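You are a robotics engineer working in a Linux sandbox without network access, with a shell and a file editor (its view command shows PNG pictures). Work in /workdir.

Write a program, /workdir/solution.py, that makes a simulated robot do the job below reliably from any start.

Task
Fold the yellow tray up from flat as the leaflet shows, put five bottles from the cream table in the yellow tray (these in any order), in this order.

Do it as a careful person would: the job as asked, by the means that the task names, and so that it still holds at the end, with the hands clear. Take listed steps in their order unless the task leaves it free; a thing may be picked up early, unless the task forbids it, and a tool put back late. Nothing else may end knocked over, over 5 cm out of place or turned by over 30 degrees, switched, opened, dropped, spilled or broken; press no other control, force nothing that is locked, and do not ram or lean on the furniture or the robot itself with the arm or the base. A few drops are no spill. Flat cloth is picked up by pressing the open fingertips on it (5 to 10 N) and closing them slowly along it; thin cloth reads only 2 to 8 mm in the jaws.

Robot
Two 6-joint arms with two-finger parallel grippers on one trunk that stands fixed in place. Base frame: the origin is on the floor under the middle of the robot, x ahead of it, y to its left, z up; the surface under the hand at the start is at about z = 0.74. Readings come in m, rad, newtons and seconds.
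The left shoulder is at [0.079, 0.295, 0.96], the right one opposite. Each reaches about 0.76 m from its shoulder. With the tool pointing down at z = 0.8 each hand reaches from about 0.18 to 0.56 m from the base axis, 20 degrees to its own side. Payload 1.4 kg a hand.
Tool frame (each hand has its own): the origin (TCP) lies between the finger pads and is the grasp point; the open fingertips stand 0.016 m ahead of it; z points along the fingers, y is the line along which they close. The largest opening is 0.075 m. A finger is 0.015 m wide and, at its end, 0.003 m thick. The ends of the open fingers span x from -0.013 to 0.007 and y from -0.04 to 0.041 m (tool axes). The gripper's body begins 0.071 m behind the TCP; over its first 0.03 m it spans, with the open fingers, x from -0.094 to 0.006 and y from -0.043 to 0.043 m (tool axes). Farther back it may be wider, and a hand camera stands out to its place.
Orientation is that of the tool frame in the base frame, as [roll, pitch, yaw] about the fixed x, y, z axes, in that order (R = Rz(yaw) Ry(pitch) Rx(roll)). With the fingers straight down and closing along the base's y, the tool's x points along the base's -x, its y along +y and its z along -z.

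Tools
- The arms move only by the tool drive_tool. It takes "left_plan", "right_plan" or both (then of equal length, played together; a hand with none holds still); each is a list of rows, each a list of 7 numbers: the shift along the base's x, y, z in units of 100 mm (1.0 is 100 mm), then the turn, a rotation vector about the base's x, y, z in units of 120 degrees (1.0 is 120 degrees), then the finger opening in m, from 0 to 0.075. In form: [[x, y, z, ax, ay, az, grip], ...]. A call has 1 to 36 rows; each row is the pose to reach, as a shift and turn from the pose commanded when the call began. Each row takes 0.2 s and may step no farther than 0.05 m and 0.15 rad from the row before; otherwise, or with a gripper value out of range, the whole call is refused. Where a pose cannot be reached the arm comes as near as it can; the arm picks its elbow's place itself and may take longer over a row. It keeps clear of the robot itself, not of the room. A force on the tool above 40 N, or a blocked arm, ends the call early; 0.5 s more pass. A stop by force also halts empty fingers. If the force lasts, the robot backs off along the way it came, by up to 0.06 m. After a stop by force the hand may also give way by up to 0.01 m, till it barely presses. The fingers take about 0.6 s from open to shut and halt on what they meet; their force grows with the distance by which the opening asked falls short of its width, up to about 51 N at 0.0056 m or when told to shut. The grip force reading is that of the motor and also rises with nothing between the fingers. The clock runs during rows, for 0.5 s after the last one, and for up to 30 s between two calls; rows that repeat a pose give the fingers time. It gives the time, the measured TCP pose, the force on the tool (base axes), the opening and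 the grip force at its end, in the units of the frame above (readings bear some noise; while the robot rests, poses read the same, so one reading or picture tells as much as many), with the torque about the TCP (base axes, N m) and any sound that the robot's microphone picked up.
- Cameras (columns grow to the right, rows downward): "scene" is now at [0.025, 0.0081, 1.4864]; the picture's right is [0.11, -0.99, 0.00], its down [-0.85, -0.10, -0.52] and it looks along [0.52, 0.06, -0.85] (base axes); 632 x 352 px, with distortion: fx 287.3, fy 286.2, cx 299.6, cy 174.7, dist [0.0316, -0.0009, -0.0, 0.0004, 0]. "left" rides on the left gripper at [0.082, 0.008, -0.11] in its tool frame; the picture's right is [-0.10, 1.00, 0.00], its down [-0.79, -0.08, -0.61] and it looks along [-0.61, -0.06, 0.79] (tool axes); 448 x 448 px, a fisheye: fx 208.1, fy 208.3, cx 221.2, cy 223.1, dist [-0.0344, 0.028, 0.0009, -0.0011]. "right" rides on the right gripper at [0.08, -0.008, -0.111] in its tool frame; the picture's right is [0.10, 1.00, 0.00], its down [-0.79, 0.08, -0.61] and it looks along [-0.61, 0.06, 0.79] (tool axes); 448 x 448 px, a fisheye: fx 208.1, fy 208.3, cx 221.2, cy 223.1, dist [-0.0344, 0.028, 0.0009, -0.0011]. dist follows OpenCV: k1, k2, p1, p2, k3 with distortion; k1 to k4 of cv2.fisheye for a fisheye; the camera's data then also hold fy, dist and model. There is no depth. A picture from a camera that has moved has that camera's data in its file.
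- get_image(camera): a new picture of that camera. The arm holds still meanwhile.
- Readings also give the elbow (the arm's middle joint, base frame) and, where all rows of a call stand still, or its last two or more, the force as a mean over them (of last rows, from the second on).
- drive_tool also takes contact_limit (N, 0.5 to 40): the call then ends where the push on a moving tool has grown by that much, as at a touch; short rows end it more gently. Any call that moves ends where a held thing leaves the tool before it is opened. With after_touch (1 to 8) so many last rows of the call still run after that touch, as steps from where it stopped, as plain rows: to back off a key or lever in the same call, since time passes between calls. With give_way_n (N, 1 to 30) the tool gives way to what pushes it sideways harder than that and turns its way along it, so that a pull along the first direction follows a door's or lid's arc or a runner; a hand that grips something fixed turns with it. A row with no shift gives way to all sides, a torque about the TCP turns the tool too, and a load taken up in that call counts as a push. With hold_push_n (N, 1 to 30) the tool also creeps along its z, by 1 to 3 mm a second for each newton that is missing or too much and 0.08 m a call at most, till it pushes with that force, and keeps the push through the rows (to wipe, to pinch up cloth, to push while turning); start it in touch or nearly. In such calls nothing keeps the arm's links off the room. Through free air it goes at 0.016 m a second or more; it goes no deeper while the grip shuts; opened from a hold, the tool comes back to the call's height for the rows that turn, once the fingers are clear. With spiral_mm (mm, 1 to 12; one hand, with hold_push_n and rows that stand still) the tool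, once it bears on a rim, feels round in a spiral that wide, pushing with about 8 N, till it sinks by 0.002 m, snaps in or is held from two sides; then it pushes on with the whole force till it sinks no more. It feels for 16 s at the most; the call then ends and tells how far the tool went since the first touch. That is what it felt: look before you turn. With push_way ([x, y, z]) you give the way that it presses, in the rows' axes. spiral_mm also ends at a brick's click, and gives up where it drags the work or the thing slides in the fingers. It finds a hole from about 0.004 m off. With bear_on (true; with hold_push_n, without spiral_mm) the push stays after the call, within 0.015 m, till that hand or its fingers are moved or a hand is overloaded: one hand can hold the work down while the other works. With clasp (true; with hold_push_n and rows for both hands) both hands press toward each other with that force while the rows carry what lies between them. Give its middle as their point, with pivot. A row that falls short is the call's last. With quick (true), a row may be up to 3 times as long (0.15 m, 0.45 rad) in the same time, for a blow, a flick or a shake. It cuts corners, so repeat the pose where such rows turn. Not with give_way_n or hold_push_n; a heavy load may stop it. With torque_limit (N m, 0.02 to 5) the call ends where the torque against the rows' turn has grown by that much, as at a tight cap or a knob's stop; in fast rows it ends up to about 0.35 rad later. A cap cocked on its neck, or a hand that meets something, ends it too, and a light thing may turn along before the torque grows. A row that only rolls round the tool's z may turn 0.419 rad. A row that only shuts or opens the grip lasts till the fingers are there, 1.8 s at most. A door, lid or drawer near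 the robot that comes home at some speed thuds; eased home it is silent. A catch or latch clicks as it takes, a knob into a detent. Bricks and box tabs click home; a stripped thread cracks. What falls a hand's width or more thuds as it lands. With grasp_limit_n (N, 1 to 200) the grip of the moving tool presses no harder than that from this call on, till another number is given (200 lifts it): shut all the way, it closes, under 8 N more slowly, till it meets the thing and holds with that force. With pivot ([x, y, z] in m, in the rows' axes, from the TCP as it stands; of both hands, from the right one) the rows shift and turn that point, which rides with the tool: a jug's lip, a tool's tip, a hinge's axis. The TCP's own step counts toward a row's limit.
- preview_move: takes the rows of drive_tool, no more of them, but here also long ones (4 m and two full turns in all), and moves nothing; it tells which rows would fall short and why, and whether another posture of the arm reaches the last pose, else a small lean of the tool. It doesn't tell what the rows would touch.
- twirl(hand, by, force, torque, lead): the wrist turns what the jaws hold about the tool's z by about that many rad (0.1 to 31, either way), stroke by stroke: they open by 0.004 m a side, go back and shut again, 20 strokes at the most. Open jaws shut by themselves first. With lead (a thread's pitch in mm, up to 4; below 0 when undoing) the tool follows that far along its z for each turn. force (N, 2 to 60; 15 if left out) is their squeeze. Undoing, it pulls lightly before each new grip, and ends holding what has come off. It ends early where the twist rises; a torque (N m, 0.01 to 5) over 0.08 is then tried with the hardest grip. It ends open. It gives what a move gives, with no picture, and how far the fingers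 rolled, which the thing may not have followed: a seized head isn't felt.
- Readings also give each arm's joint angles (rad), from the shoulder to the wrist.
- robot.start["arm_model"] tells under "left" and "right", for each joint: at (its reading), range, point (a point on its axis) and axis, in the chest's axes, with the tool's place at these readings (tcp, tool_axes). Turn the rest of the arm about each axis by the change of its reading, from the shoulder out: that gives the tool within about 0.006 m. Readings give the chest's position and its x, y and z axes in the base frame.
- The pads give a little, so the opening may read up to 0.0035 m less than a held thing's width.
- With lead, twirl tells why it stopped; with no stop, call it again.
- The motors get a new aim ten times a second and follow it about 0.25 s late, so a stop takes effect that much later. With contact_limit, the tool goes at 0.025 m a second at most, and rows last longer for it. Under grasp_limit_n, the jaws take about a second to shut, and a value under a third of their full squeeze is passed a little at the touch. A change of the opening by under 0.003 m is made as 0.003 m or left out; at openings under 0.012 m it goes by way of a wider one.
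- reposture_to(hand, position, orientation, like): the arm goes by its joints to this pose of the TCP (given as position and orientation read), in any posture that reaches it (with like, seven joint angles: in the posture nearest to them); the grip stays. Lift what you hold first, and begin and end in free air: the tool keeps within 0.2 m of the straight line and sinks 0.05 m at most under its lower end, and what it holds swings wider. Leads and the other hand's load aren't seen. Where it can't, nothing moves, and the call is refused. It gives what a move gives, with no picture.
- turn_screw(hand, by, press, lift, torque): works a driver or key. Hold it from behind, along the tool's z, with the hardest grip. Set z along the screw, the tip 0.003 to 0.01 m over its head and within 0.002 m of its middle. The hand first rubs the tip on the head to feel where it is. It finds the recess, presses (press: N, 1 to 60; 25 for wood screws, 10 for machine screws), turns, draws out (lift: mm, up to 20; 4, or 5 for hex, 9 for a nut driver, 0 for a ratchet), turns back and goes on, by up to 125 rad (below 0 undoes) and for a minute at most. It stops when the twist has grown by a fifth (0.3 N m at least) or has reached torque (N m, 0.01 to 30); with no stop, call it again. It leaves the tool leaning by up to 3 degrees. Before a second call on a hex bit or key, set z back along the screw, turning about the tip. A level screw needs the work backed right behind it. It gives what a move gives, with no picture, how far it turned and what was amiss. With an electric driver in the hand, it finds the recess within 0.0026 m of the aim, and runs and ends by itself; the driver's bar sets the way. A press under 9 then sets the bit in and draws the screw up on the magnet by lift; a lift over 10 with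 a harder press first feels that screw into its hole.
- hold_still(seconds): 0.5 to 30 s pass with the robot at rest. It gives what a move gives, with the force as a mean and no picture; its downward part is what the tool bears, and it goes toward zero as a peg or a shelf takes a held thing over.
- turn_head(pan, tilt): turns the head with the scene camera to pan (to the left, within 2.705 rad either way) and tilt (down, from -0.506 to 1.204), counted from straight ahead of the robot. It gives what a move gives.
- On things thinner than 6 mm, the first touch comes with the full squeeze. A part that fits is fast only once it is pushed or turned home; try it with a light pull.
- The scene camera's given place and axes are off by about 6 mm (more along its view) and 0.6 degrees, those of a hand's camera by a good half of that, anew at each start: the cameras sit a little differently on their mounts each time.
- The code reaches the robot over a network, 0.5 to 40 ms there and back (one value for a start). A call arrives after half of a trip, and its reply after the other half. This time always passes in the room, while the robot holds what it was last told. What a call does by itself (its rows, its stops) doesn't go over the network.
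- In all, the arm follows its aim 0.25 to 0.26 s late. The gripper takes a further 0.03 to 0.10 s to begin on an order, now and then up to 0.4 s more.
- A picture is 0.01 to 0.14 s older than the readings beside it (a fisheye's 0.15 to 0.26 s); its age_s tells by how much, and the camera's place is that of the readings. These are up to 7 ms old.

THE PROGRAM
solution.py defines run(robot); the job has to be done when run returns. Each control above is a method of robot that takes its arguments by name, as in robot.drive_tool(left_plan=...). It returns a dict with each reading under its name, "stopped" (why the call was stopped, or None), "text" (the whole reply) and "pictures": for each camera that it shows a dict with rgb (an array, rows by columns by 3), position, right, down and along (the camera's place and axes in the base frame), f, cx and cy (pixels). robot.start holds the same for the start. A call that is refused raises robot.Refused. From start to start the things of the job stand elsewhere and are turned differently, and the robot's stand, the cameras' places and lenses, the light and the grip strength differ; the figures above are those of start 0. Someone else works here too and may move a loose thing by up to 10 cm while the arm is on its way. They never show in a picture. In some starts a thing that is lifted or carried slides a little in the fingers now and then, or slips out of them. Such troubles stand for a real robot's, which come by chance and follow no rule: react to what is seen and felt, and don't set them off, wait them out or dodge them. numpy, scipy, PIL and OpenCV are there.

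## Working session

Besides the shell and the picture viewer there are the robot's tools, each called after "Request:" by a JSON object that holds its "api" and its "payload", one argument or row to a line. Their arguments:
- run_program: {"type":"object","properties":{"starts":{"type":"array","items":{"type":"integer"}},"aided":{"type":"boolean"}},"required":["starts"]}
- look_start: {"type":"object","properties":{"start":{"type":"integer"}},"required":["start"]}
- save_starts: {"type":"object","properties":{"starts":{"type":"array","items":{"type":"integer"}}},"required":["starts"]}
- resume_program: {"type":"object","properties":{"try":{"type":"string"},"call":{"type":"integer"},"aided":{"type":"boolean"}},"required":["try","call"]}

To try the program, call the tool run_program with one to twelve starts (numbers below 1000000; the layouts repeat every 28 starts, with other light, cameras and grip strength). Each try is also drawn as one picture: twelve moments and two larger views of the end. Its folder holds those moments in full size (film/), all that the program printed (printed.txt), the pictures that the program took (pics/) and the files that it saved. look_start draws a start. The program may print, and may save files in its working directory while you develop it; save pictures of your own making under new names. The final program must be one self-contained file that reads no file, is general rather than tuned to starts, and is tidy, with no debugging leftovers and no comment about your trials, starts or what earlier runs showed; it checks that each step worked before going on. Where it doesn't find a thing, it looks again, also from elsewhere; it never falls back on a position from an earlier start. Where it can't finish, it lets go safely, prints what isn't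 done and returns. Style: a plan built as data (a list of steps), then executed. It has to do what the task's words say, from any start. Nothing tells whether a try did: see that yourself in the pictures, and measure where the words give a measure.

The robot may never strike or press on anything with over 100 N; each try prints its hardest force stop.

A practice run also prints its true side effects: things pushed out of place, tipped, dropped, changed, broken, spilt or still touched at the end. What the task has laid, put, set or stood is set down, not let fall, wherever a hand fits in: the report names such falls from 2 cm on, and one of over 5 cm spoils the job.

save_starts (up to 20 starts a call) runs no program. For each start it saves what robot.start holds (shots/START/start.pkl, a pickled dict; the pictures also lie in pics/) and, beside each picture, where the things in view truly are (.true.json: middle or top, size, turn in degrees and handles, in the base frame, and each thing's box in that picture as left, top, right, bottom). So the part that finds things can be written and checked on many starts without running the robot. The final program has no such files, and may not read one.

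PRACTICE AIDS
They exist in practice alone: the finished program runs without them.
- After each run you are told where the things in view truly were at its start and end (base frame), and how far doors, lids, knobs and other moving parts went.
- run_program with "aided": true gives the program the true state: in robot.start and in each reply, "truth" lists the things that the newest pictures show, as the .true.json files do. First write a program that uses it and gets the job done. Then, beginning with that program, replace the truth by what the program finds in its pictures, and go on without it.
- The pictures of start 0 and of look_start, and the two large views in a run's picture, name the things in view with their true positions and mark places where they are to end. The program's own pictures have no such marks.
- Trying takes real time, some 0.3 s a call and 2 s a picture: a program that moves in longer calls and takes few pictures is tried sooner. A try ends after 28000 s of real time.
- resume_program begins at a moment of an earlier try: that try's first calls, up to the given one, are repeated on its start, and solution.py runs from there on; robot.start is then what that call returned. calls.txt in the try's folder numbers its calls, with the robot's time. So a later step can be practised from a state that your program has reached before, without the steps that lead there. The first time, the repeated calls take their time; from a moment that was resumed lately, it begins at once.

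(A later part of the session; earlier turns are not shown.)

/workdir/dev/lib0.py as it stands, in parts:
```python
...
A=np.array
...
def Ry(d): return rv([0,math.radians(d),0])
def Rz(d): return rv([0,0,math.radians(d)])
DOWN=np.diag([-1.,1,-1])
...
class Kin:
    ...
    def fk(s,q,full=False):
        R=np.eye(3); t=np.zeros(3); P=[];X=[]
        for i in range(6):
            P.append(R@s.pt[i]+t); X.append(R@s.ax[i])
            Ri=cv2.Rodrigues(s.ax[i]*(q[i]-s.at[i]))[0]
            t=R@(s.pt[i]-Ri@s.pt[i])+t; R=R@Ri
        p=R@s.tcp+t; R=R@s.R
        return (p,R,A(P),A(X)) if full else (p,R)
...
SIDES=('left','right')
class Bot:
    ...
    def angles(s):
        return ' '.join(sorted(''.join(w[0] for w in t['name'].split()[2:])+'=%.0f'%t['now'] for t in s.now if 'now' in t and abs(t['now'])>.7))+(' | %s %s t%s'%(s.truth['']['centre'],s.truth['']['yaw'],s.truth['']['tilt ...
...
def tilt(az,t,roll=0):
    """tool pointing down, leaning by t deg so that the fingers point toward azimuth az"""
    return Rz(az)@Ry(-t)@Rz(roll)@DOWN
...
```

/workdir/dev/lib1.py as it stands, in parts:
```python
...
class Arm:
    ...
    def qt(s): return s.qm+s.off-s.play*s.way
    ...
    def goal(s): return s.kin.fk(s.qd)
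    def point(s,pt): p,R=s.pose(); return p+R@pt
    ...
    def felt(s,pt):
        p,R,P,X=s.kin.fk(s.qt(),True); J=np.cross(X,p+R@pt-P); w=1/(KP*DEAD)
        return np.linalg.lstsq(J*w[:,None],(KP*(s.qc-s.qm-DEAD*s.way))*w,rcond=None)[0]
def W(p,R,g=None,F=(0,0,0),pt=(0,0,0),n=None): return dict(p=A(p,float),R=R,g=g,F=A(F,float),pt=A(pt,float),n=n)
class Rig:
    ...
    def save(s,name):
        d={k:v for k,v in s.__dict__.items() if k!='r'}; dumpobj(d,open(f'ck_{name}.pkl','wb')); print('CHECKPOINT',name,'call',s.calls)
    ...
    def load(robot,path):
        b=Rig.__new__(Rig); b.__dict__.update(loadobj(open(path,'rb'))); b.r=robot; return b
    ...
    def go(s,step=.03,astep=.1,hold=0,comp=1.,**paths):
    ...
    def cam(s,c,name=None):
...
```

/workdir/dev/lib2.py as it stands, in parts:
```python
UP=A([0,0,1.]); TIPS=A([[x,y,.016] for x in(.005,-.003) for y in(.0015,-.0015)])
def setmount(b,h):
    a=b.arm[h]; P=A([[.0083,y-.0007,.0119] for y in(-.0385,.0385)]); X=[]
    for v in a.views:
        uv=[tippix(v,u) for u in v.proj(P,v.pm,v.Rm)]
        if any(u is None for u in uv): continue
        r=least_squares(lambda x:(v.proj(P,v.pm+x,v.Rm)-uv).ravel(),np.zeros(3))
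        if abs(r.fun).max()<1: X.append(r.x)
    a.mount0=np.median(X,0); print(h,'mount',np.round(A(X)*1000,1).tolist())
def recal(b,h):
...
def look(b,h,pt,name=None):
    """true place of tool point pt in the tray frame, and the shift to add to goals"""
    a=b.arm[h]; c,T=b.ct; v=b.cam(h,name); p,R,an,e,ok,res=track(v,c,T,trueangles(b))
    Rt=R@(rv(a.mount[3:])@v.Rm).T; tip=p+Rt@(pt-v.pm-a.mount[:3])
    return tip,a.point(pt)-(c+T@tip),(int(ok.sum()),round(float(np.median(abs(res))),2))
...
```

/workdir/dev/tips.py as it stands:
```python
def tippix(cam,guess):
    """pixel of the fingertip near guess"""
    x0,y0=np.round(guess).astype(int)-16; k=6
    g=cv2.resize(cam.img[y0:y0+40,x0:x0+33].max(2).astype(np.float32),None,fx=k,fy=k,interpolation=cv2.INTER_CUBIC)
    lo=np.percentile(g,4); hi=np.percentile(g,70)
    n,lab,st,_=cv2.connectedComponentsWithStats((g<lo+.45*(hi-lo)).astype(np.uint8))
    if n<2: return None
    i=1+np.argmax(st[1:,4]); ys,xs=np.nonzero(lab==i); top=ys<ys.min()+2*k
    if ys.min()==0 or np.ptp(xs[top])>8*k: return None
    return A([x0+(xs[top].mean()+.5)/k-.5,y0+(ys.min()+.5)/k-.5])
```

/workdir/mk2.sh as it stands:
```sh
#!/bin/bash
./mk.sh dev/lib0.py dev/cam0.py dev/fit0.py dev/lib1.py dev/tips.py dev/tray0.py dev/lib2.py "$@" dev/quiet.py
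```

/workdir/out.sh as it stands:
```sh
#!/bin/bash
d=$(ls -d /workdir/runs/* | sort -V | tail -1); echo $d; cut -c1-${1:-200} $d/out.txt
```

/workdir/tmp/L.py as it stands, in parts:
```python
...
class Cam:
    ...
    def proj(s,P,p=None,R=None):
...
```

```bash
cd /workdir && ./out.sh | tail -45
```

```text
/workdir/runs/029_start19
left mount [[5.6, 3.2, -5.3], [5.2, 3.2, -5.5], [5.5, 3.2, -5.6], [5.3, 3.3, -5.6], [5.6, 3.5, -5.3], [5.6, 3.3, -5.3]]
left off [ -9.  28. -38.  51.  12. -57.] play [ 7.  4.  1.  3.  2. 10.] mount [ 5.5  3.3 -5.4  4.2  0.7 -2.4] rms [0.6 0.7 0.5 0.5 0.5 1. ]
right mount [[0.2, 0.4, 0.4], [0.8, 0.0, 0.7], [0.4, 0.3, 0.8], [0.3, 0.4, 0.8], [0.4, 0.7, 0.6], [0.1, 0.4, 0.6]]
right off [13. -3.  6. -5. 46. 53.] play [4. 3. 5. 6. 4. 5.] mount [ 0.3  0.4  0.6 -0.3  1.8  1.5] rms [0.3 0.5 0.3 0.5 0.4 0.4]
l 0 0 [-0. -0.  1.] 0.25 151 [ 0.3  0.2 -2.6]
l 0 6 [ 0.1  -0.01  0.99] 0.99 143 [ 0.2  0.1 -3.7]
l 0 12 [ 0.2  -0.01  0.98] 1.54 132 [ 0.2  0.  -4.8]
l 0 20 [ 0.34 -0.    0.94] 2.40 135 [ 0.9 -0.3 -6.5]
l 0 30 [ 0.5  -0.    0.87] 3.67 135 [ 1.3 -0.8 -6.7]
l 0 40 [ 0.65 -0.    0.76] 5.44 137 [ 2.4 -1.5 -8.4]
l 90 10 [-0.    0.17  0.99] 0.26 110 [-0.2 -0.1 -3.4]
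l 90 20 [-0.01  0.33  0.94] 0.18 119 [ 0.2 -0.2 -4.4]
l 90 30 [-0.01  0.49  0.87] -0.20 122 [ 1.5 -1.9 -7.4]
l 90 45 [-0.02  0.7   0.71] -0.14 125 [-0.1  0.2 -3.9]
l -90 10 [ 0.   -0.17  0.98] 0.40 116 [ 0.4  0.1 -4.6]
l -90 20 [-0.   -0.34  0.94] 0.93 126 [ 0.6 -0.2 -4.7]
l -90 30 [ 0.01 -0.5   0.86] 1.35 124 [ 0.6 -0.  -4.2]
l -90 45 [-0.01 -0.71  0.7 ] 2.17 108 [ 1.3 -0.3 -5.6]
l -180 6 [-0.11  0.    0.99] 0.67 134 [ 0.6  0.1 -4.8]
l -180 12 [-0.21  0.    0.98] 1.31 144 [ 0.9  0.2 -5.3]
l -180 20 [-0.35 -0.01  0.94] 2.27 166 [ 0.8  0.3 -5.3]
l -180 30 [-0.51 -0.    0.86] 3.07 171 [ 0.8 -0.  -4.6]
l -180 45 [-0.72 -0.01  0.69] 19.46 175 [ 2.4 -0.2 -6.3]
r 0 0 [-0.01  0.01  1.  ] 0.05 138 [ 0.2  0.2 -4.4]
r 0 6 [ 0.09 -0.01  1.  ] 0.64 131 [ 0.5  0.2 -6. ]
r 0 12 [ 0.21 -0.    0.98] 1.50 128 [ 0.2  0.2 -4.9]
r 0 20 [ 0.34 -0.    0.94] 2.60 128 [ 0.5  0.6 -5.8]
r 0 30 [0.49 0.   0.87] 3.21 130 [ 1.4  1.5 -7.6]
r 0 40 [ 0.65 -0.01  0.76] 4.76 132 [ 1.3  1.1 -6.7]
r -90 10 [-0.   -0.16  0.99] 0.08 111 [ 0.1  0.5 -4.2]
r -90 20 [-0.01 -0.34  0.94] 0.61 120 [ 0.6  1.2 -5.9]
r -90 30 [-0.01 -0.5   0.87] 0.82 122 [ 0.6  0.9 -5.3]
r -90 45 [-0.01 -0.71  0.71] 1.21 124 [ 0.6  1.  -4.6]
r 90 10 [-0.    0.17  0.99] -0.39 118 [ 1.   0.1 -5.3]
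r 90 20 [-0.    0.34  0.94] 0.31 117 [ 1.1  0.3 -5.2]
r 90 30 [-0.01  0.51  0.86] 0.36 117 [-0.1 -0.2 -3.6]
r 90 45 [-0.01  0.71  0.71] 0.85 101 [-1.7 -1.1 -2. ]
r 180 6 [-0.11 -0.01  0.99] -0.02 106 [ 0.8  0.1 -5.6]
r 180 12 [-0.22 -0.    0.98] 0.86 122 [ 0.7  0.1 -4.8]
r 180 20 [-0.35  0.01  0.94] 2.01 149 [ 0.6 -0.1 -4.8]
r 180 30 [-0.51  0.    0.86] 3.00 161 [ 1.4  0.1 -5.5]
r 180 45 [-0.72 -0.01  0.69] 16.56 171 [ 2.7  0.9 -6. ]
```

```bash
cd /workdir
ls shots/0 shots/0/pics; python3 - <<'EOF'
import json,glob,numpy as np
for s in range(28):
    f=glob.glob(f'shots/{s}/pics/*scene*.true.json')[0]; t=json.load(open(f))
    if isinstance(t,dict): t=t.get('things',t)
    tr=[x for x in t if x['name']=='yellow tray'][0]; c=np.array(tr['centre'][:2]); yaw=tr['yaw']%180-90
    a=np.radians(yaw); T=np.array([[np.cos(a),-np.sin(a)],[np.sin(a),np.cos(a)]])
    L=np.array([.06,.3]);R=np.array([.06,-.3]); r=lambda p,S:np.linalg.norm(c+T@p-S)
    b=sorted([np.round(T.T@(np.array(x['centre'][:2])-c)*1000).astype(int).tolist() for x in t if x['name']=='bottle'],key=lambda p:-p[1])
    print(f"{s:2d} c={c[0]:.2f},{c[1]:.2f} y={yaw:4.0f} L:farear {r([.09,.176],L):.2f} lend {r([0,.113],L):.2f} rend {r([0,-.113],L):.2f} | R: rend {r([0,-.113],R):.2f} near {r([-.05,-.09],R):.2f} tip {r([0,-.215],R):.2f}",str(b).replace(' ',''))
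EOF
```

```text
shots/0:
pics
start.pkl

shots/0/pics:
000_left.json
000_left.png
000_left.true.json
000_right.json
000_right.png
000_right.true.json
000_scene.json
000_scene.png
000_scene.true.json
 0 c=0.45,0.11 y=  28 L:farear 0.39 lend 0.35 rend 0.53 | R: rend 0.54 near 0.50 tip 0.54 [[132,276],[61,237],[263,125],[-209,-239],[-104,-298]]
 1 c=0.39,0.15 y= -16 L:farear 0.47 lend 0.37 rend 0.40 | R: rend 0.46 near 0.46 tip 0.37 [[-35,352],[-108,323],[-137,241],[75,-240],[22,-299]]
 2 c=0.45,0.09 y=  11 L:farear 0.44 lend 0.38 rend 0.52 | R: rend 0.50 near 0.46 tip 0.47 [[131,302],[62,295],[115,235],[-3,-279],[133,-342]]
 3 c=0.41,0.19 y= -24 L:farear 0.51 lend 0.40 rend 0.37 | R: rend 0.50 near 0.51 tip 0.40 [[-36,322],[-103,221],[-188,204],[133,-252],[98,-320]]
 4 c=0.42,0.15 y=  -6 L:farear 0.47 lend 0.37 rend 0.44 | R: rend 0.48 near 0.47 tip 0.41 [[-9,304],[81,287],[-102,261],[213,-246],[-38,-251]]
 5 c=0.38,0.14 y=   3 L:farear 0.41 lend 0.32 rend 0.43 | R: rend 0.46 near 0.45 tip 0.40 [[94,275],[18,267],[250,260],[12,-254],[223,-318]]
 6 c=0.49,0.13 y= -27 L:farear 0.59 lend 0.48 rend 0.46 | R: rend 0.50 near 0.51 tip 0.41 [[-12,257],[-116,210],[-210,139],[129,-282],[44,-367]]
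 7 c=0.38,0.15 y= -13 L:farear 0.45 lend 0.35 rend 0.39 | R: rend 0.45 near 0.45 tip 0.36 [[-26,297],[64,287],[-126,266],[210,-173],[66,-304]]
 8 c=0.46,0.03 y=  -3 L:farear 0.50 lend 0.43 rend 0.55 | R: rend 0.45 near 0.42 tip 0.40 [[144,325],[27,325],[-61,242],[-14,-250],[210,-283]]
 9 c=0.54,0.06 y=  23 L:farear 0.49 lend 0.45 rend 0.63 | R: rend 0.58 near 0.53 tip 0.58 [[-20,253],[80,247],[166,196],[37,-255],[-153,-270]]
10 c=0.44,0.21 y=  19 L:farear 0.42 lend 0.34 rend 0.46 | R: rend 0.58 near 0.55 tip 0.55 [[38,292],[119,277],[247,116],[-124,-320],[-33,-359]]
11 c=0.45,0.02 y= -17 L:farear 0.54 lend 0.45 rend 0.52 | R: rend 0.41 near 0.40 tip 0.34 [[-78,383],[-130,320],[-182,232],[213,-186],[28,-236]]
12 c=0.44,0.17 y=  12 L:farear 0.44 lend 0.36 rend 0.47 | R: rend 0.54 near 0.51 tip 0.50 [[42,275],[127,253],[-71,251],[25,-321],[-114,-337]]
13 c=0.46,0.14 y=   3 L:farear 0.48 lend 0.40 rend 0.49 | R: rend 0.52 near 0.50 tip 0.47 [[32,311],[-107,262],[78,236],[89,-272],[-41,-291]]
14 c=0.54,0.08 y=  11 L:farear 0.53 lend 0.47 rend 0.60 | R: rend 0.57 near 0.53 tip 0.54 [[101,311],[182,288],[10,250],[-53,-280],[100,-298]]
15 c=0.51,0.03 y=   5 L:farear 0.53 lend 0.47 rend 0.60 | R: rend 0.51 near 0.47 tip 0.48 [[-70,341],[-12,305],[112,266],[-194,-242],[-25,-301]]
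16 c=0.48,0.25 y=  -6 L:farear 0.54 lend 0.44 rend 0.45 | R: rend 0.60 near 0.59 tip 0.52 [[62,242],[-160,231],[-127,170],[-89,-316],[136,-318]]
17 c=0.44,0.19 y=  27 L:farear 0.39 lend 0.33 rend 0.48 | R: rend 0.58 near 0.54 tip 0.56 [[12,235],[135,201],[246,119],[-216,-298],[-125,-339]]
18 c=0.46,0.15 y=  14 L:farear 0.44 lend 0.37 rend 0.50 | R: rend 0.54 near 0.51 tip 0.51 [[17,298],[104,252],[205,199],[-126,-292],[-16,-343]]
19 c=0.43,0.05 y=   8 L:farear 0.44 lend 0.38 rend 0.53 | R: rend 0.45 near 0.42 tip 0.42 [[-50,293],[67,270],[198,226],[-94,-256],[-51,-341]]
20 c=0.52,0.17 y=   6 L:farear 0.53 lend 0.45 rend 0.53 | R: rend 0.59 near 0.56 tip 0.55 [[5,317],[-64,267],[234,211],[-136,-193],[92,-253]]
21 c=0.53,0.03 y=  21 L:farear 0.49 lend 0.46 rend 0.63 | R: rend 0.56 near 0.51 tip 0.56 [[13,286],[93,265],[153,242],[-162,-242],[-78,-301]]
22 c=0.51,0.08 y=   8 L:farear 0.51 lend 0.45 rend 0.57 | R: rend 0.54 near 0.50 tip 0.51 [[-66,336],[-5,287],[86,207],[-95,-248],[37,-250]]
23 c=0.55,0.25 y= -27 L:farear 0.66 lend 0.55 rend 0.47 | R: rend 0.63 near 0.64 tip 0.53 [[-24,237],[-130,207],[-183,149],[216,-140],[93,-332]]
24 c=0.45,0.14 y= -11 L:farear 0.51 lend 0.41 rend 0.46 | R: rend 0.49 near 0.48 tip 0.42 [[1,327],[170,259],[-114,250],[148,-306],[25,-310]]
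25 c=0.54,0.22 y=  23 L:farear 0.51 lend 0.44 rend 0.56 | R: rend 0.67 near 0.63 tip 0.65 [[84,273],[222,177],[183,112],[-160,-236],[-61,-314]]
26 c=0.53,0.19 y=  10 L:farear 0.53 lend 0.45 rend 0.54 | R: rend 0.61 near 0.58 tip 0.57 [[37,284],[-77,262],[187,232],[100,-221],[-132,-241]]
27 c=0.52,0.02 y= -15 L:farear 0.61 lend 0.52 rend 0.58 | R: rend 0.48 near 0.46 tip 0.42 [[-45,304],[32,292],[-128,212],[239,-149],[23,-261]]
```

```bash
cd /workdir && sed -i 's/TIPS=A(\[\[x,y,.016\] for x in(.005,-.003) for y in(.0015,-.0015)\])/TIPS=A([[x,y,.016] for x in(.0073,-.006) for y in(.0014,-.0014)])/' dev/lib2.py && cat >> dev/lib2.py <<'EOF'
def ang(b,n): return b.truth[n]['now']
def mm(x): return np.round(A(x)*1000,1)
def padpt(R,d,g):
    """lowest corner of the pad that faces direction d (base axes)"""
    return A([.0073 if R[2,0]<0 else -.006,-np.sign(R[:,1]@d)*g/2,.016])
def seat(b,h,H,d0,Lf,R,g,pt,Fd=1.):
    """land outside the edge and slide up to it; returns shift and force"""
    c,T=b.ct; a=b.arm[h]; a.pt=pt; sh=np.zeros(3); P=lambda p:c+T@p+sh
    p=H+d0*(Lf+.005)
    b.go(**{h:[W(P(p+UP*.06),R,g,pt=pt),W(P(p+UP*.008),R,g,pt=pt)]},step=.02)
    for i in range(6):
        tip,_,q=look(b,h,pt); print('  land',mm(tip),np.round(T.T@a.felt(pt),1))
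        if tip[2]<.0005: break
        G=a.goal(); G=G[0]+G[1]@pt; e=p-tip; e[2]=-min(tip[2]+.001,.005) if tip[2]<.004 or abs(e@d0)<.003 else -(tip[2]-.004)*(tip[2]>.004); e-=np.cross(d0,UP)*(e@np.cross(d0,UP))
        b.go(**{h:W(G+T@e,R,pt=pt,n=2)},step=.004)
    G=a.goal(); G=G[0]+G[1]@pt; G=G-T@d0*((tip-H)@d0-Lf); n=1.5
    for i in range(6):
        b.go(**{h:W(G,R,F=-T@d0*n-UP*Fd,pt=pt,n=4)})
        tip,s2,q=look(b,h,pt); gap=(tip-H)@d0-Lf; print('  push',n,mm(tip),np.round(T.T@a.felt(pt),1))
        if gap<.0008 and n>2: break
        n+=1.2
    return a.point(pt),n
def arc(b,h,G,d0,Lf,R,pt,N,ths,name,k=.15):
    c,T=b.ct; a=b.arm[h]; H=G-T@d0*Lf
    D=lambda th:T@d0*math.cos(math.radians(th))+UP*math.sin(math.radians(th))
    for grp in ths:
        b.go(**{h:[W(H+D(th)*Lf,R,F=-D(th)*N+D(th+90)*k*math.radians(min(th,.45*th+5.5))/Lf,pt=pt) for th in grp]},step=.006); th=grp[-1]; x=a.point(pt)-H
        print('  ',th,'r %.1f th %.1f'%(np.hypot(x@D(0),x[2])*1000,math.degrees(math.atan2(x[2],x@D(0)))),np.round(T.T@a.felt(pt),1),b.angles())
        if np.hypot(x@D(0),x[2])<Lf-.008 and ang(b,name)<th-8: break
    return H,th
EOF
cat > dev/e21.py <<'EOF'
def run(robot):
    b=Rig.load(robot,'/workdir/runs/027_start19/ck_hold.pkl'); c,T=b.ct
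    X,Y=np.eye(3)[:2]; h='left'
    R=T@Ry(-6)@tilt(-90,10)
    b.go(left=W(c+T@[-.1,.08,.1],R,.075)); pt=padpt(R,T@X,.075)
    G,n=seat(b,h,A([-.069,.06,0]),-X,.0483,R,.075,pt); b.save('seat')
    H,th=arc(b,h,G,-X,.0483,R,pt,4,[[0],[2],[4],[6],[9],[12],[16],[20],[25],[30],[35,40],[45,50],[55,60],[65,70]],'back wall'); b.save('arc'); b.cam('left','l1')
EOF
./mk2.sh dev/e21.py
```

```text
(no output)
```

Request:
{"api": "resume_program", "payload": {
  "try": "027_start19",
  "call": 31,
  "aided": true
}}

```text
start 19: the program ran to its end; ended at 57 s after 4 calls; force stops 1, the hardest at 41 N; side effects: stall tray is still touched; picture: runs/030_start19/film.png
truly, at the start (base frame, m): yellow tray middle [0.431, 0.049, 0.741], turned 98.0 degrees; bottle middle [0.46, 0.326, 0.778], turned -20.0 degrees; yellow tray inside top [0.427, 0.049, 0.743], turned 98.0 degrees; bottle middle [0.596, 0.3, 0.778], turned 58.0 degrees; bottle middle [0.374, -0.218, 0.778], turned 150.0 degrees; bottle middle [0.341, 0.332, 0.778], turned -94.0 degrees; bottle middle [0.428, -0.296, 0.778], turned -58.0 degrees; yellow tray left back ear middle [0.359, -0.103, 0.741], turned to 0.0 degrees (shut 90.0, open 0.0); yellow tray right back ear middle [0.321, 0.176, 0.741], turned to 0.0 degrees (shut 90.0, open 0.0); yellow tray right wall top middle [0.408, 0.212, 0.741], turned to 0.0 degrees (shut 90.0, open 0.0); yellow tray right inner wall middle [0.405, 0.239, 0.741], turned to 0.0 degrees (shut 90.0, open 0.0); yellow tray right outer wall middle [0.412, 0.185, 0.741], turned to 0.0 degrees (shut 90.0, open 0.0); yellow tray back wall middle [0.338, 0.036, 0.741], turned to 0.0 degrees (shut 90.0, open 0.0); yellow tray left outer wall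 middle [0.449, -0.087, 0.741], turned to 0.0 degrees (shut 90.0, open 0.0); yellow tray left wall top middle [0.453, -0.114, 0.741], turned to 0.0 degrees (shut 90.0, open 0.0); yellow tray left inner wall middle [0.457, -0.141, 0.741], turned to 0.0 degrees (shut 90.0, open 0.0)
truly, at the end (base frame, m): yellow tray middle [0.431, 0.049, 0.741], turned 98.0 degrees; yellow tray inside top [0.427, 0.049, 0.743], turned 98.0 degrees; bottle middle [0.596, 0.3, 0.778], turned 58.0 degrees; bottle middle [0.374, -0.218, 0.778], turned 150.0 degrees; bottle middle [0.341, 0.332, 0.778], turned -94.0 degrees; bottle middle [0.428, -0.296, 0.778], turned -58.0 degrees; yellow tray back wall middle [0.339, 0.036, 0.742], turned to 0.0 degrees (shut 90.0, open 0.0); yellow tray left outer wall middle [0.45, -0.087, 0.742], turned to 0.0 degrees (shut 90.0, open 0.0); yellow tray left wall top middle [0.454, -0.114, 0.742], turned to -0.0 degrees (shut 90.0, open 0.0); yellow tray left back ear middle [0.359, -0.103, 0.742], turned to 0.0 degrees (shut 90.0, open 0.0); yellow tray right back ear middle [0.321, 0.176, 0.742], turned to 0.0 degrees (shut 90.0, open 0.0); yellow tray front wall middle [0.524, 0.062, 0.742], turned to 0.0 degrees (shut 90.0, open 0.0); yellow tray left inner wall middle [0.457, -0.141, 0.742], turned to -0.0 degrees (shut 90.0, open 0.0); yellow tray left front ear middle [0.541, -0.077, 0.742], turned to 0.0 degrees (shut 90.0, open 0.0); yellow tray right outer wall middle [0.413, 0.185, 0.742], turned to 0.0 degrees (shut 90.0, open 0.0); yellow tray right wall top middle [0.409, 0.212, 0.742], turned to -0.0 degrees (shut 90.0, open 0.0)
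truly, parts that move: yellow tray left back ear turns from 90 (shut) to 0 (open) degrees: 0 at the start, 0 to 0 on the way, 0 at the end; yellow tray right back ear turns from 90 (shut) to 0 (open) degrees: 0 at the start, 0 to 0 on the way, 0 at the end; yellow tray right wall top turns from 90 (shut) to 0 (open) degrees: 0 at the start, 0 to 0 on the way, -0 at the end; yellow tray right inner wall turns from 90 (shut) to 0 (open) degrees: 0 at the start, 0 to 0 on the way, 0 at the end; yellow tray right outer wall turns from 90 (shut) to 0 (open) degrees: 0 at the start, 0 to 0 on the way, 0 at the end; yellow tray back wall turns from 90 (shut) to 0 (open) degrees: 0 at the start, 0 to 0 on the way, 0 at the end; yellow tray left outer wall turns from 90 (shut) to 0 (open) degrees: 0 at the start, 0 to 0 on the way, 0 at the end; yellow tray left wall top turns from 90 (shut) to 0 (open) degrees: 0 at the start, 0 to 0 on the way, -0 at the end
```

```bash
cd /workdir && ./out.sh
```

```text
/workdir/runs/030_start19
  land [-113.8   52.9   38.3] [  1.   -1.4 -14.4]
   note: ['stops so far: 1, the hardest at 41 N', 'stopped in row 7 (left hand): the force on the tool passed its limit at 41 N (the readings are from after the stop) (hand on the other arm); the comm
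Traceback (most recent call last):
  File "solution.py", line 490, in run
    try: _run(robot)
         ~~~~^^^^^^^
  File "solution.py", line 483, in run
    G,n=seat(b,h,A([-.069,.06,0]),-X,.0483,R,.075,pt); b.save('seat')
        ~~~~^^^^^^^^^^^^^^^^^^^^^^^^^^^^^^^^^^^^^^^^^
  File "solution.py", line 462, in seat
    b.go(**{h:W(G+T@e,R,pt=pt,n=2)},step=.004)
    ~~~~^^^^^^^^^^^^^^^^^^^^^^^^^^^^^^^^^^^^^^
  File "solution.py", line 259, in go
    return s.send(rows,**kw)
           ~~~~~~^^^^^^^^^^^
  File "solution.py", line 275, in send
    if 'out of reach' in r['text'] or r['stopped']: raise RuntimeError('stopped')
                                                    ^^^^^^^^^^^^^^^^^^^^^^^^^^^^^
RuntimeError: stopped
```

```bash
cd /workdir && ls runs/030_start19/film; python3 - <<'EOF'
import pickle,numpy as np
np.set_printoptions(precision=4,suppress=True,linewidth=200)
s=pickle.load(open('shots/0/start.pkl','rb'))
for h in('left','right'):
    m=s['arm_model'][h]
    for k in m: print(h,k,np.array(m[k]).tolist())
print(s['pictures']['left'].keys()); print(s.keys())
EOF
```

```text
00_37s.png
01_37s.png
02_47s.png
03_47s.png
04_47s.png
05_49s.png
06_49s.png
07_55s.png
08_55s.png
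09_55s.png
10_57s.png
11_57s.png
left at [0.24208, 0.1775, 0.0, 1.56382, 1.39295, 1.56085, 0.24243]
left range [[-2.58309, 3.01942], [-1.53589, 2.05949], [0.0, 0.0], [0.03491, 3.05433], [-1.53589, 1.53589], [0.03491, 3.10669], [-2.05949, 2.05949]]
left point [[0.06, 0.3, -0.0409], [0.0794, 0.2952, 0.0], [0.0794, 0.2952, 0.0], [0.1247, 0.284, 0.2598], [0.369, 0.2237, 0.2774], [0.4079, 0.2141, 0.2037], [0.3697, 0.2232, 0.1681]]
left axis [[0.0, 0.0, -1.0], [0.2397, 0.9708, 0.0], [0.0, 0.0, 0.0], [0.2397, 0.9708, 0.0], [0.2397, 0.9708, 0.0], [0.9708, -0.2397, 0.0073], [-0.0047, 0.0115, 0.9999]]
left slides [False, False, False, False, False, False, False]
left tcp [0.3263, 0.2217, 0.0369]
left tool_axes [[-1.0, -0.0003, -0.0047], [-0.0002, 0.9999, -0.0115], [0.0047, -0.0115, -0.9999]]
right at [0.78243, 0.32254, 0.0, 1.55526, 1.25018, 1.5769, 0.77754]
right range [[-2.58309, 3.01942], [-1.53589, 2.05949], [0.0, 0.0], [0.03491, 3.05433], [-1.53589, 1.53589], [0.03491, 3.10669], [-2.05949, 2.05949]]
right point [[0.06, -0.3, -0.0409], [0.0742, -0.2859, 0.0], [0.0742, -0.2859, 0.0], [0.1335, -0.2269, 0.2504], [0.312, -0.0494, 0.2335], [0.3407, -0.0209, 0.1601], [0.3132, -0.0486, 0.1242]]
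right axis [[0.0, 0.0, 1.0], [-0.7051, 0.7092, 0.0], [0.0, 0.0, 0.0], [-0.7051, 0.7092, 0.0], [-0.7051, 0.7092, 0.0], [-0.7091, -0.705, -0.0135], [0.014, 0.0052, -0.9999]]
right slides [False, False, False, False, False, False, False]
right tcp [0.2711, -0.0481, -0.0074]
right tool_axes [[-0.9999, -0.0048, -0.014], [-0.0049, 1.0, 0.0051], [0.014, 0.0052, -0.9999]]
dict_keys(['position', 'right', 'down', 'along', 'f', 'cx', 'cy', 'fy', 'dist', 'model', 'age_s', 'rgb'])
dict_keys(['stopped', 'text', 'time', 'left_position', 'left_orientation', 'left_contact_force', 'left_wrist_torque', 'left_grip_width', 'left_gripper_force', 'left_joint angles', 'left_elbow', 'right_position', 'right_orientation', 'right_contact_force', 'right_wrist_torque', 'right_grip_width', 'right_gripper_force', 'right_joint angles', 'right_elbow', 'chest position', 'chest axes', 'head pan, tilt', 'pictures', 'arm_model'])
```

View /workdir/runs/030_start19/film.png

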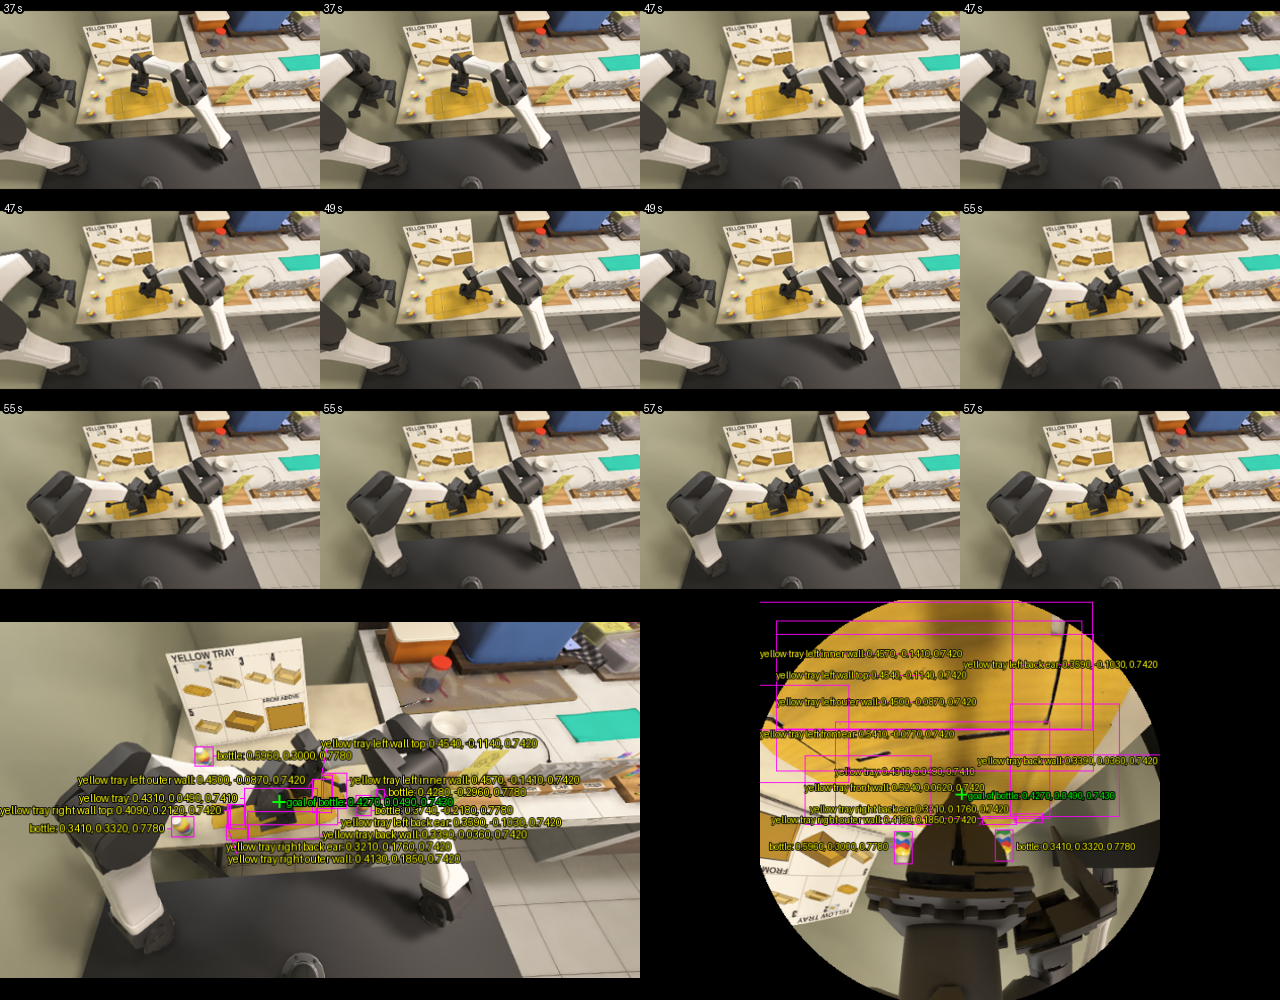

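```bash
cd /workdir && cat > dev/e22.py <<'EOF'
def run(robot):
    b=Rig.load(robot,'/workdir/runs/015_start19/ck_cal.pkl'); c,T=b.ct
    for h in SIDES: setmount(b,h); recal(b,h)
    pt=A([-.044,0,0]); out=[]
    b.go(left=W([.36,.27,.86],Rz(0)@DOWN,.075,pt=pt),right=W([.34,.02,.86],tilt(80,55),.075))
    for k,(ro,g) in enumerate([(0,.075),(-30,.075),(-60,.075),(-90,.075),(-112,.075),(0,0),(90,0),(30,.075),(60,.075),(90,.075)]):
        b.go(left=W([.36,.27,.86],Rz(ro)@DOWN,g,pt=pt),hold=3)
        v=b.cam('right',f'r{k}'); out.append((v.__dict__,b.arm['left'].kin.fk(b.arm['left'].qt(),True),g))
    b.go(right=W([.3,-.3,.95],DOWN,.075)); b.go(left=W([.40,.1,.86],tilt(-30,30),.075))
    v=b.cam('scene','s'); out.append((v.__dict__,b.arm['left'].kin.fk(b.arm['left'].qt(),True),g))
    pickle.dump(out,open('carve.pkl','wb'))
EOF
./mk2.sh dev/e22.py
```

```text
(no output)
```

Request:
{"api": "resume_program", "payload": {
  "try": "015_start19",
  "call": 28
}}

```text
start 19: the program ran to its end; ended at 84 s after 24 calls; force stops 0; side effects: none; picture: runs/031_start19/film.png
truly, at the start (base frame, m): yellow tray middle [0.431, 0.049, 0.741], turned 98.0 degrees; bottle middle [0.46, 0.326, 0.778], turned -20.0 degrees; yellow tray inside top [0.427, 0.049, 0.743], turned 98.0 degrees; bottle middle [0.596, 0.3, 0.778], turned 58.0 degrees; bottle middle [0.374, -0.218, 0.778], turned 150.0 degrees; bottle middle [0.341, 0.332, 0.778], turned -94.0 degrees; bottle middle [0.428, -0.296, 0.778], turned -58.0 degrees; yellow tray left back ear middle [0.359, -0.103, 0.741], turned to 0.0 degrees (shut 90.0, open 0.0); yellow tray right back ear middle [0.321, 0.176, 0.741], turned to 0.0 degrees (shut 90.0, open 0.0); yellow tray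 right wall top middle [0.408, 0.212, 0.741], turned to 0.0 degrees (shut 90.0, open 0.0); yellow tray right inner wall middle [0.405, 0.239, 0.741], turned to 0.0 degrees (shut 90.0, open 0.0); yellow tray right outer wall middle [0.412, 0.185, 0.741], turned to 0.0 degrees (shut 90.0, open 0.0); yellow tray back wall middle [0.338, 0.036, 0.741], turned to 0.0 degrees (shut 90.0, open 0.0); yellow tray left outer wall middle [0.449, -0.087, 0.741], turned to 0.0 degrees (shut 90.0, open 0.0); yellow tray left wall top middle [0.453, -0.114, 0.741], turned to 0.0 degrees (shut 90.0, open 0.0); yellow tray left inner wall middle [0.457, -0.141, 0.741], turned to 0.0 degrees (shut 90.0, open 0.0)
truly, at the end (base frame, m): yellow tray middle [0.431, 0.049, 0.741], turned 98.0 degrees; bottle middle [0.46, 0.326, 0.778], turned -20.0 degrees; yellow tray inside top [0.427, 0.049, 0.743], turned 98.0 degrees; bottle middle [0.596, 0.3, 0.778], turned 58.0 degrees; bottle middle [0.374, -0.218, 0.778], turned 150.0 degrees; bottle middle [0.341, 0.332, 0.778], turned -94.0 degrees; bottle middle [0.428, -0.296, 0.778], turned -58.0 degrees; yellow tray back wall middle [0.338, 0.036, 0.741], turned to 0.0 degrees (shut 90.0, open 0.0); yellow tray right outer wall middle [0.412, 0.185, 0.741], turned to 0.0 degrees (shut 90.0, open 0.0); yellow tray right back ear middle [0.321, 0.176, 0.741], turned to 0.0 degrees (shut 90.0, open 0.0); yellow tray right wall top middle [0.408, 0.212, 0.741], turned to 0.0 degrees (shut 90.0, open 0.0); yellow tray front wall middle [0.523, 0.062, 0.741], turned to 0.0 degrees (shut 90.0, open 0.0); yellow tray right inner wall middle [0.405, 0.239, 0.741], turned to 0.0 degrees (shut 90.0, open 0.0); yellow tray right front ear middle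 [0.502, 0.201, 0.741], turned to 0.0 degrees (shut 90.0, open 0.0); deer card middle [0.353, -0.452, 0.824], turned -90.0 degrees; yellow tray left outer wall middle [0.449, -0.087, 0.741], turned to 0.0 degrees (shut 90.0, open 0.0)
truly, parts that move: yellow tray left back ear turns from 90 (shut) to 0 (open) degrees: 0 at the start, 0 to 0 on the way, 0 at the end; yellow tray right back ear turns from 90 (shut) to 0 (open) degrees: 0 at the start, 0 to 0 on the way, 0 at the end; yellow tray right wall top turns from 90 (shut) to 0 (open) degrees: 0 at the start, 0 to 0 on the way, 0 at the end; yellow tray right inner wall turns from 90 (shut) to 0 (open) degrees: 0 at the start, 0 to 0 on the way, 0 at the end; yellow tray right outer wall turns from 90 (shut) to 0 (open) degrees: 0 at the start, 0 to 0 on the way, 0 at the end; yellow tray back wall turns from 90 (shut) to 0 (open) degrees: 0 at the start, 0 to 0 on the way, 0 at the end; yellow tray left outer wall turns from 90 (shut) to 0 (open) degrees: 0 at the start, 0 to 0 on the way, 0 at the end; yellow tray left wall top turns from 90 (shut) to 0 (open) degrees: 0 at the start, 0 to 0 on the way, 0 at the end
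```

```bash
cd /workdir && ./out.sh | tail -8; cat dev/lib0.py dev/cam0.py dev/fit0.py dev/lib1.py dev/tips.py dev/tray0.py dev/lib2.py > tmp/L.py; cat > tmp/cv.py <<'EOF'
exec(open('tmp/L.py').read())
import glob
d=sorted(glob.glob('runs/*'))[-1]; out=pickle.load(open(d+'/carve.pkl','rb')); ims=[]
for k in (0,3,5,6,9,1):
    cd,(p,R,P,X),g=out[k]; v=Cam.__new__(Cam); v.__dict__=cd
    # billboard through the J7 axis, facing the camera
    o=p+R@[-.044,0,0]; n=R.T@(v.p-o); e=A([1,0,0.]) if abs(n[1])>abs(n[0]) else A([0,1,0.])
    if e[0]: o=p; xs=np.arange(-.17,.15,.00075)
    else: o=p+R@[-.044,0,0]; xs=np.arange(-.16,.16,.00075)
    zs=np.arange(-.30,.04,.00075); Z,Xs=np.meshgrid(zs,xs,indexing='ij')
    uv=v.proj(o+(Xs[...,None]*e+Z[...,None]*A([0,0,1.]))@R.T).astype(np.float32); im=cv2.remap(v.img,uv[...,0],uv[...,1],cv2.INTER_CUBIC)
    im=(255*(im/255.)**.6).astype(np.uint8)
    for x in np.arange(-.15,.15,.05): i=int((x-xs[0])/.00075); cv2.line(im,(i,0),(i,500),(255,0,0) if abs(x)<1e-6 else (0,255,255),1)
    for z in np.arange(-.25,.04,.05): i=int((z-zs[0])/.00075); cv2.line(im,(0,i),(500,i),(255,0,0) if abs(z)<1e-6 else (0,255,255),1)
    ims.append(im[:450,:426]); print(k,np.round(n,3),np.round((P[2:]-p)@R,3).tolist())
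cv2.imwrite('tmp/m.png',np.vstack([np.hstack(ims[:3]),np.hstack(ims[3:])])[:,:,::-1])
EOF
python3 tmp/cv.py
```

```text
/workdir/runs/031_start19
left mount [[5.6, 3.2, -5.3], [5.2, 3.2, -5.5], [5.5, 3.2, -5.6], [5.3, 3.3, -5.6], [5.6, 3.5, -5.3], [5.6, 3.3, -5.3]]
left off [ -9.  28. -38.  51.  12. -57.] play [ 7.  4.  1.  3.  2. 10.] mount [ 5.5  3.3 -5.4  4.2  0.7 -2.4] rms [0.6 0.7 0.5 0.5 0.5 1. ]
right mount [[0.2, 0.4, 0.4], [0.8, 0.0, 0.7], [0.4, 0.3, 0.8], [0.3, 0.4, 0.8], [0.4, 0.7, 0.6], [0.1, 0.4, 0.6]]
right off [13. -3.  6. -5. 46. 53.] play [4. 3. 5. 6. 4. 5.] mount [ 0.3  0.4  0.6 -0.3  1.8  1.5] rms [0.3 0.5 0.3 0.5 0.4 0.4]
0 [ 0.037 -0.387  0.004] [[0.179, 0.022, -0.357], [-0.044, -0.0, -0.24], [-0.083, -0.004, -0.166], [-0.044, -0.0, -0.131]]
3 [-0.386 -0.036  0.   ] [[-0.021, -0.222, -0.358], [-0.044, -0.0, -0.24], [-0.048, 0.039, -0.166], [-0.044, -0.0, -0.131]]
5 [ 0.033 -0.385  0.001] [[0.177, 0.021, -0.36], [-0.044, -0.0, -0.24], [-0.083, -0.004, -0.166], [-0.044, -0.0, -0.131]]
6 [0.385 0.032 0.   ] [[-0.065, 0.221, -0.36], [-0.044, -0.0, -0.24], [-0.04, -0.039, -0.166], [-0.044, -0.0, -0.131]]
9 [ 0.384  0.033 -0.   ] [[-0.066, 0.221, -0.36], [-0.044, -0.0, -0.24], [-0.04, -0.039, -0.166], [-0.044, -0.0, -0.131]]
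1 [-0.162 -0.352  0.002] [[0.16, -0.091, -0.358], [-0.044, -0.0, -0.24], [-0.08, 0.016, -0.166], [-0.044, -0.0, -0.131]]
```

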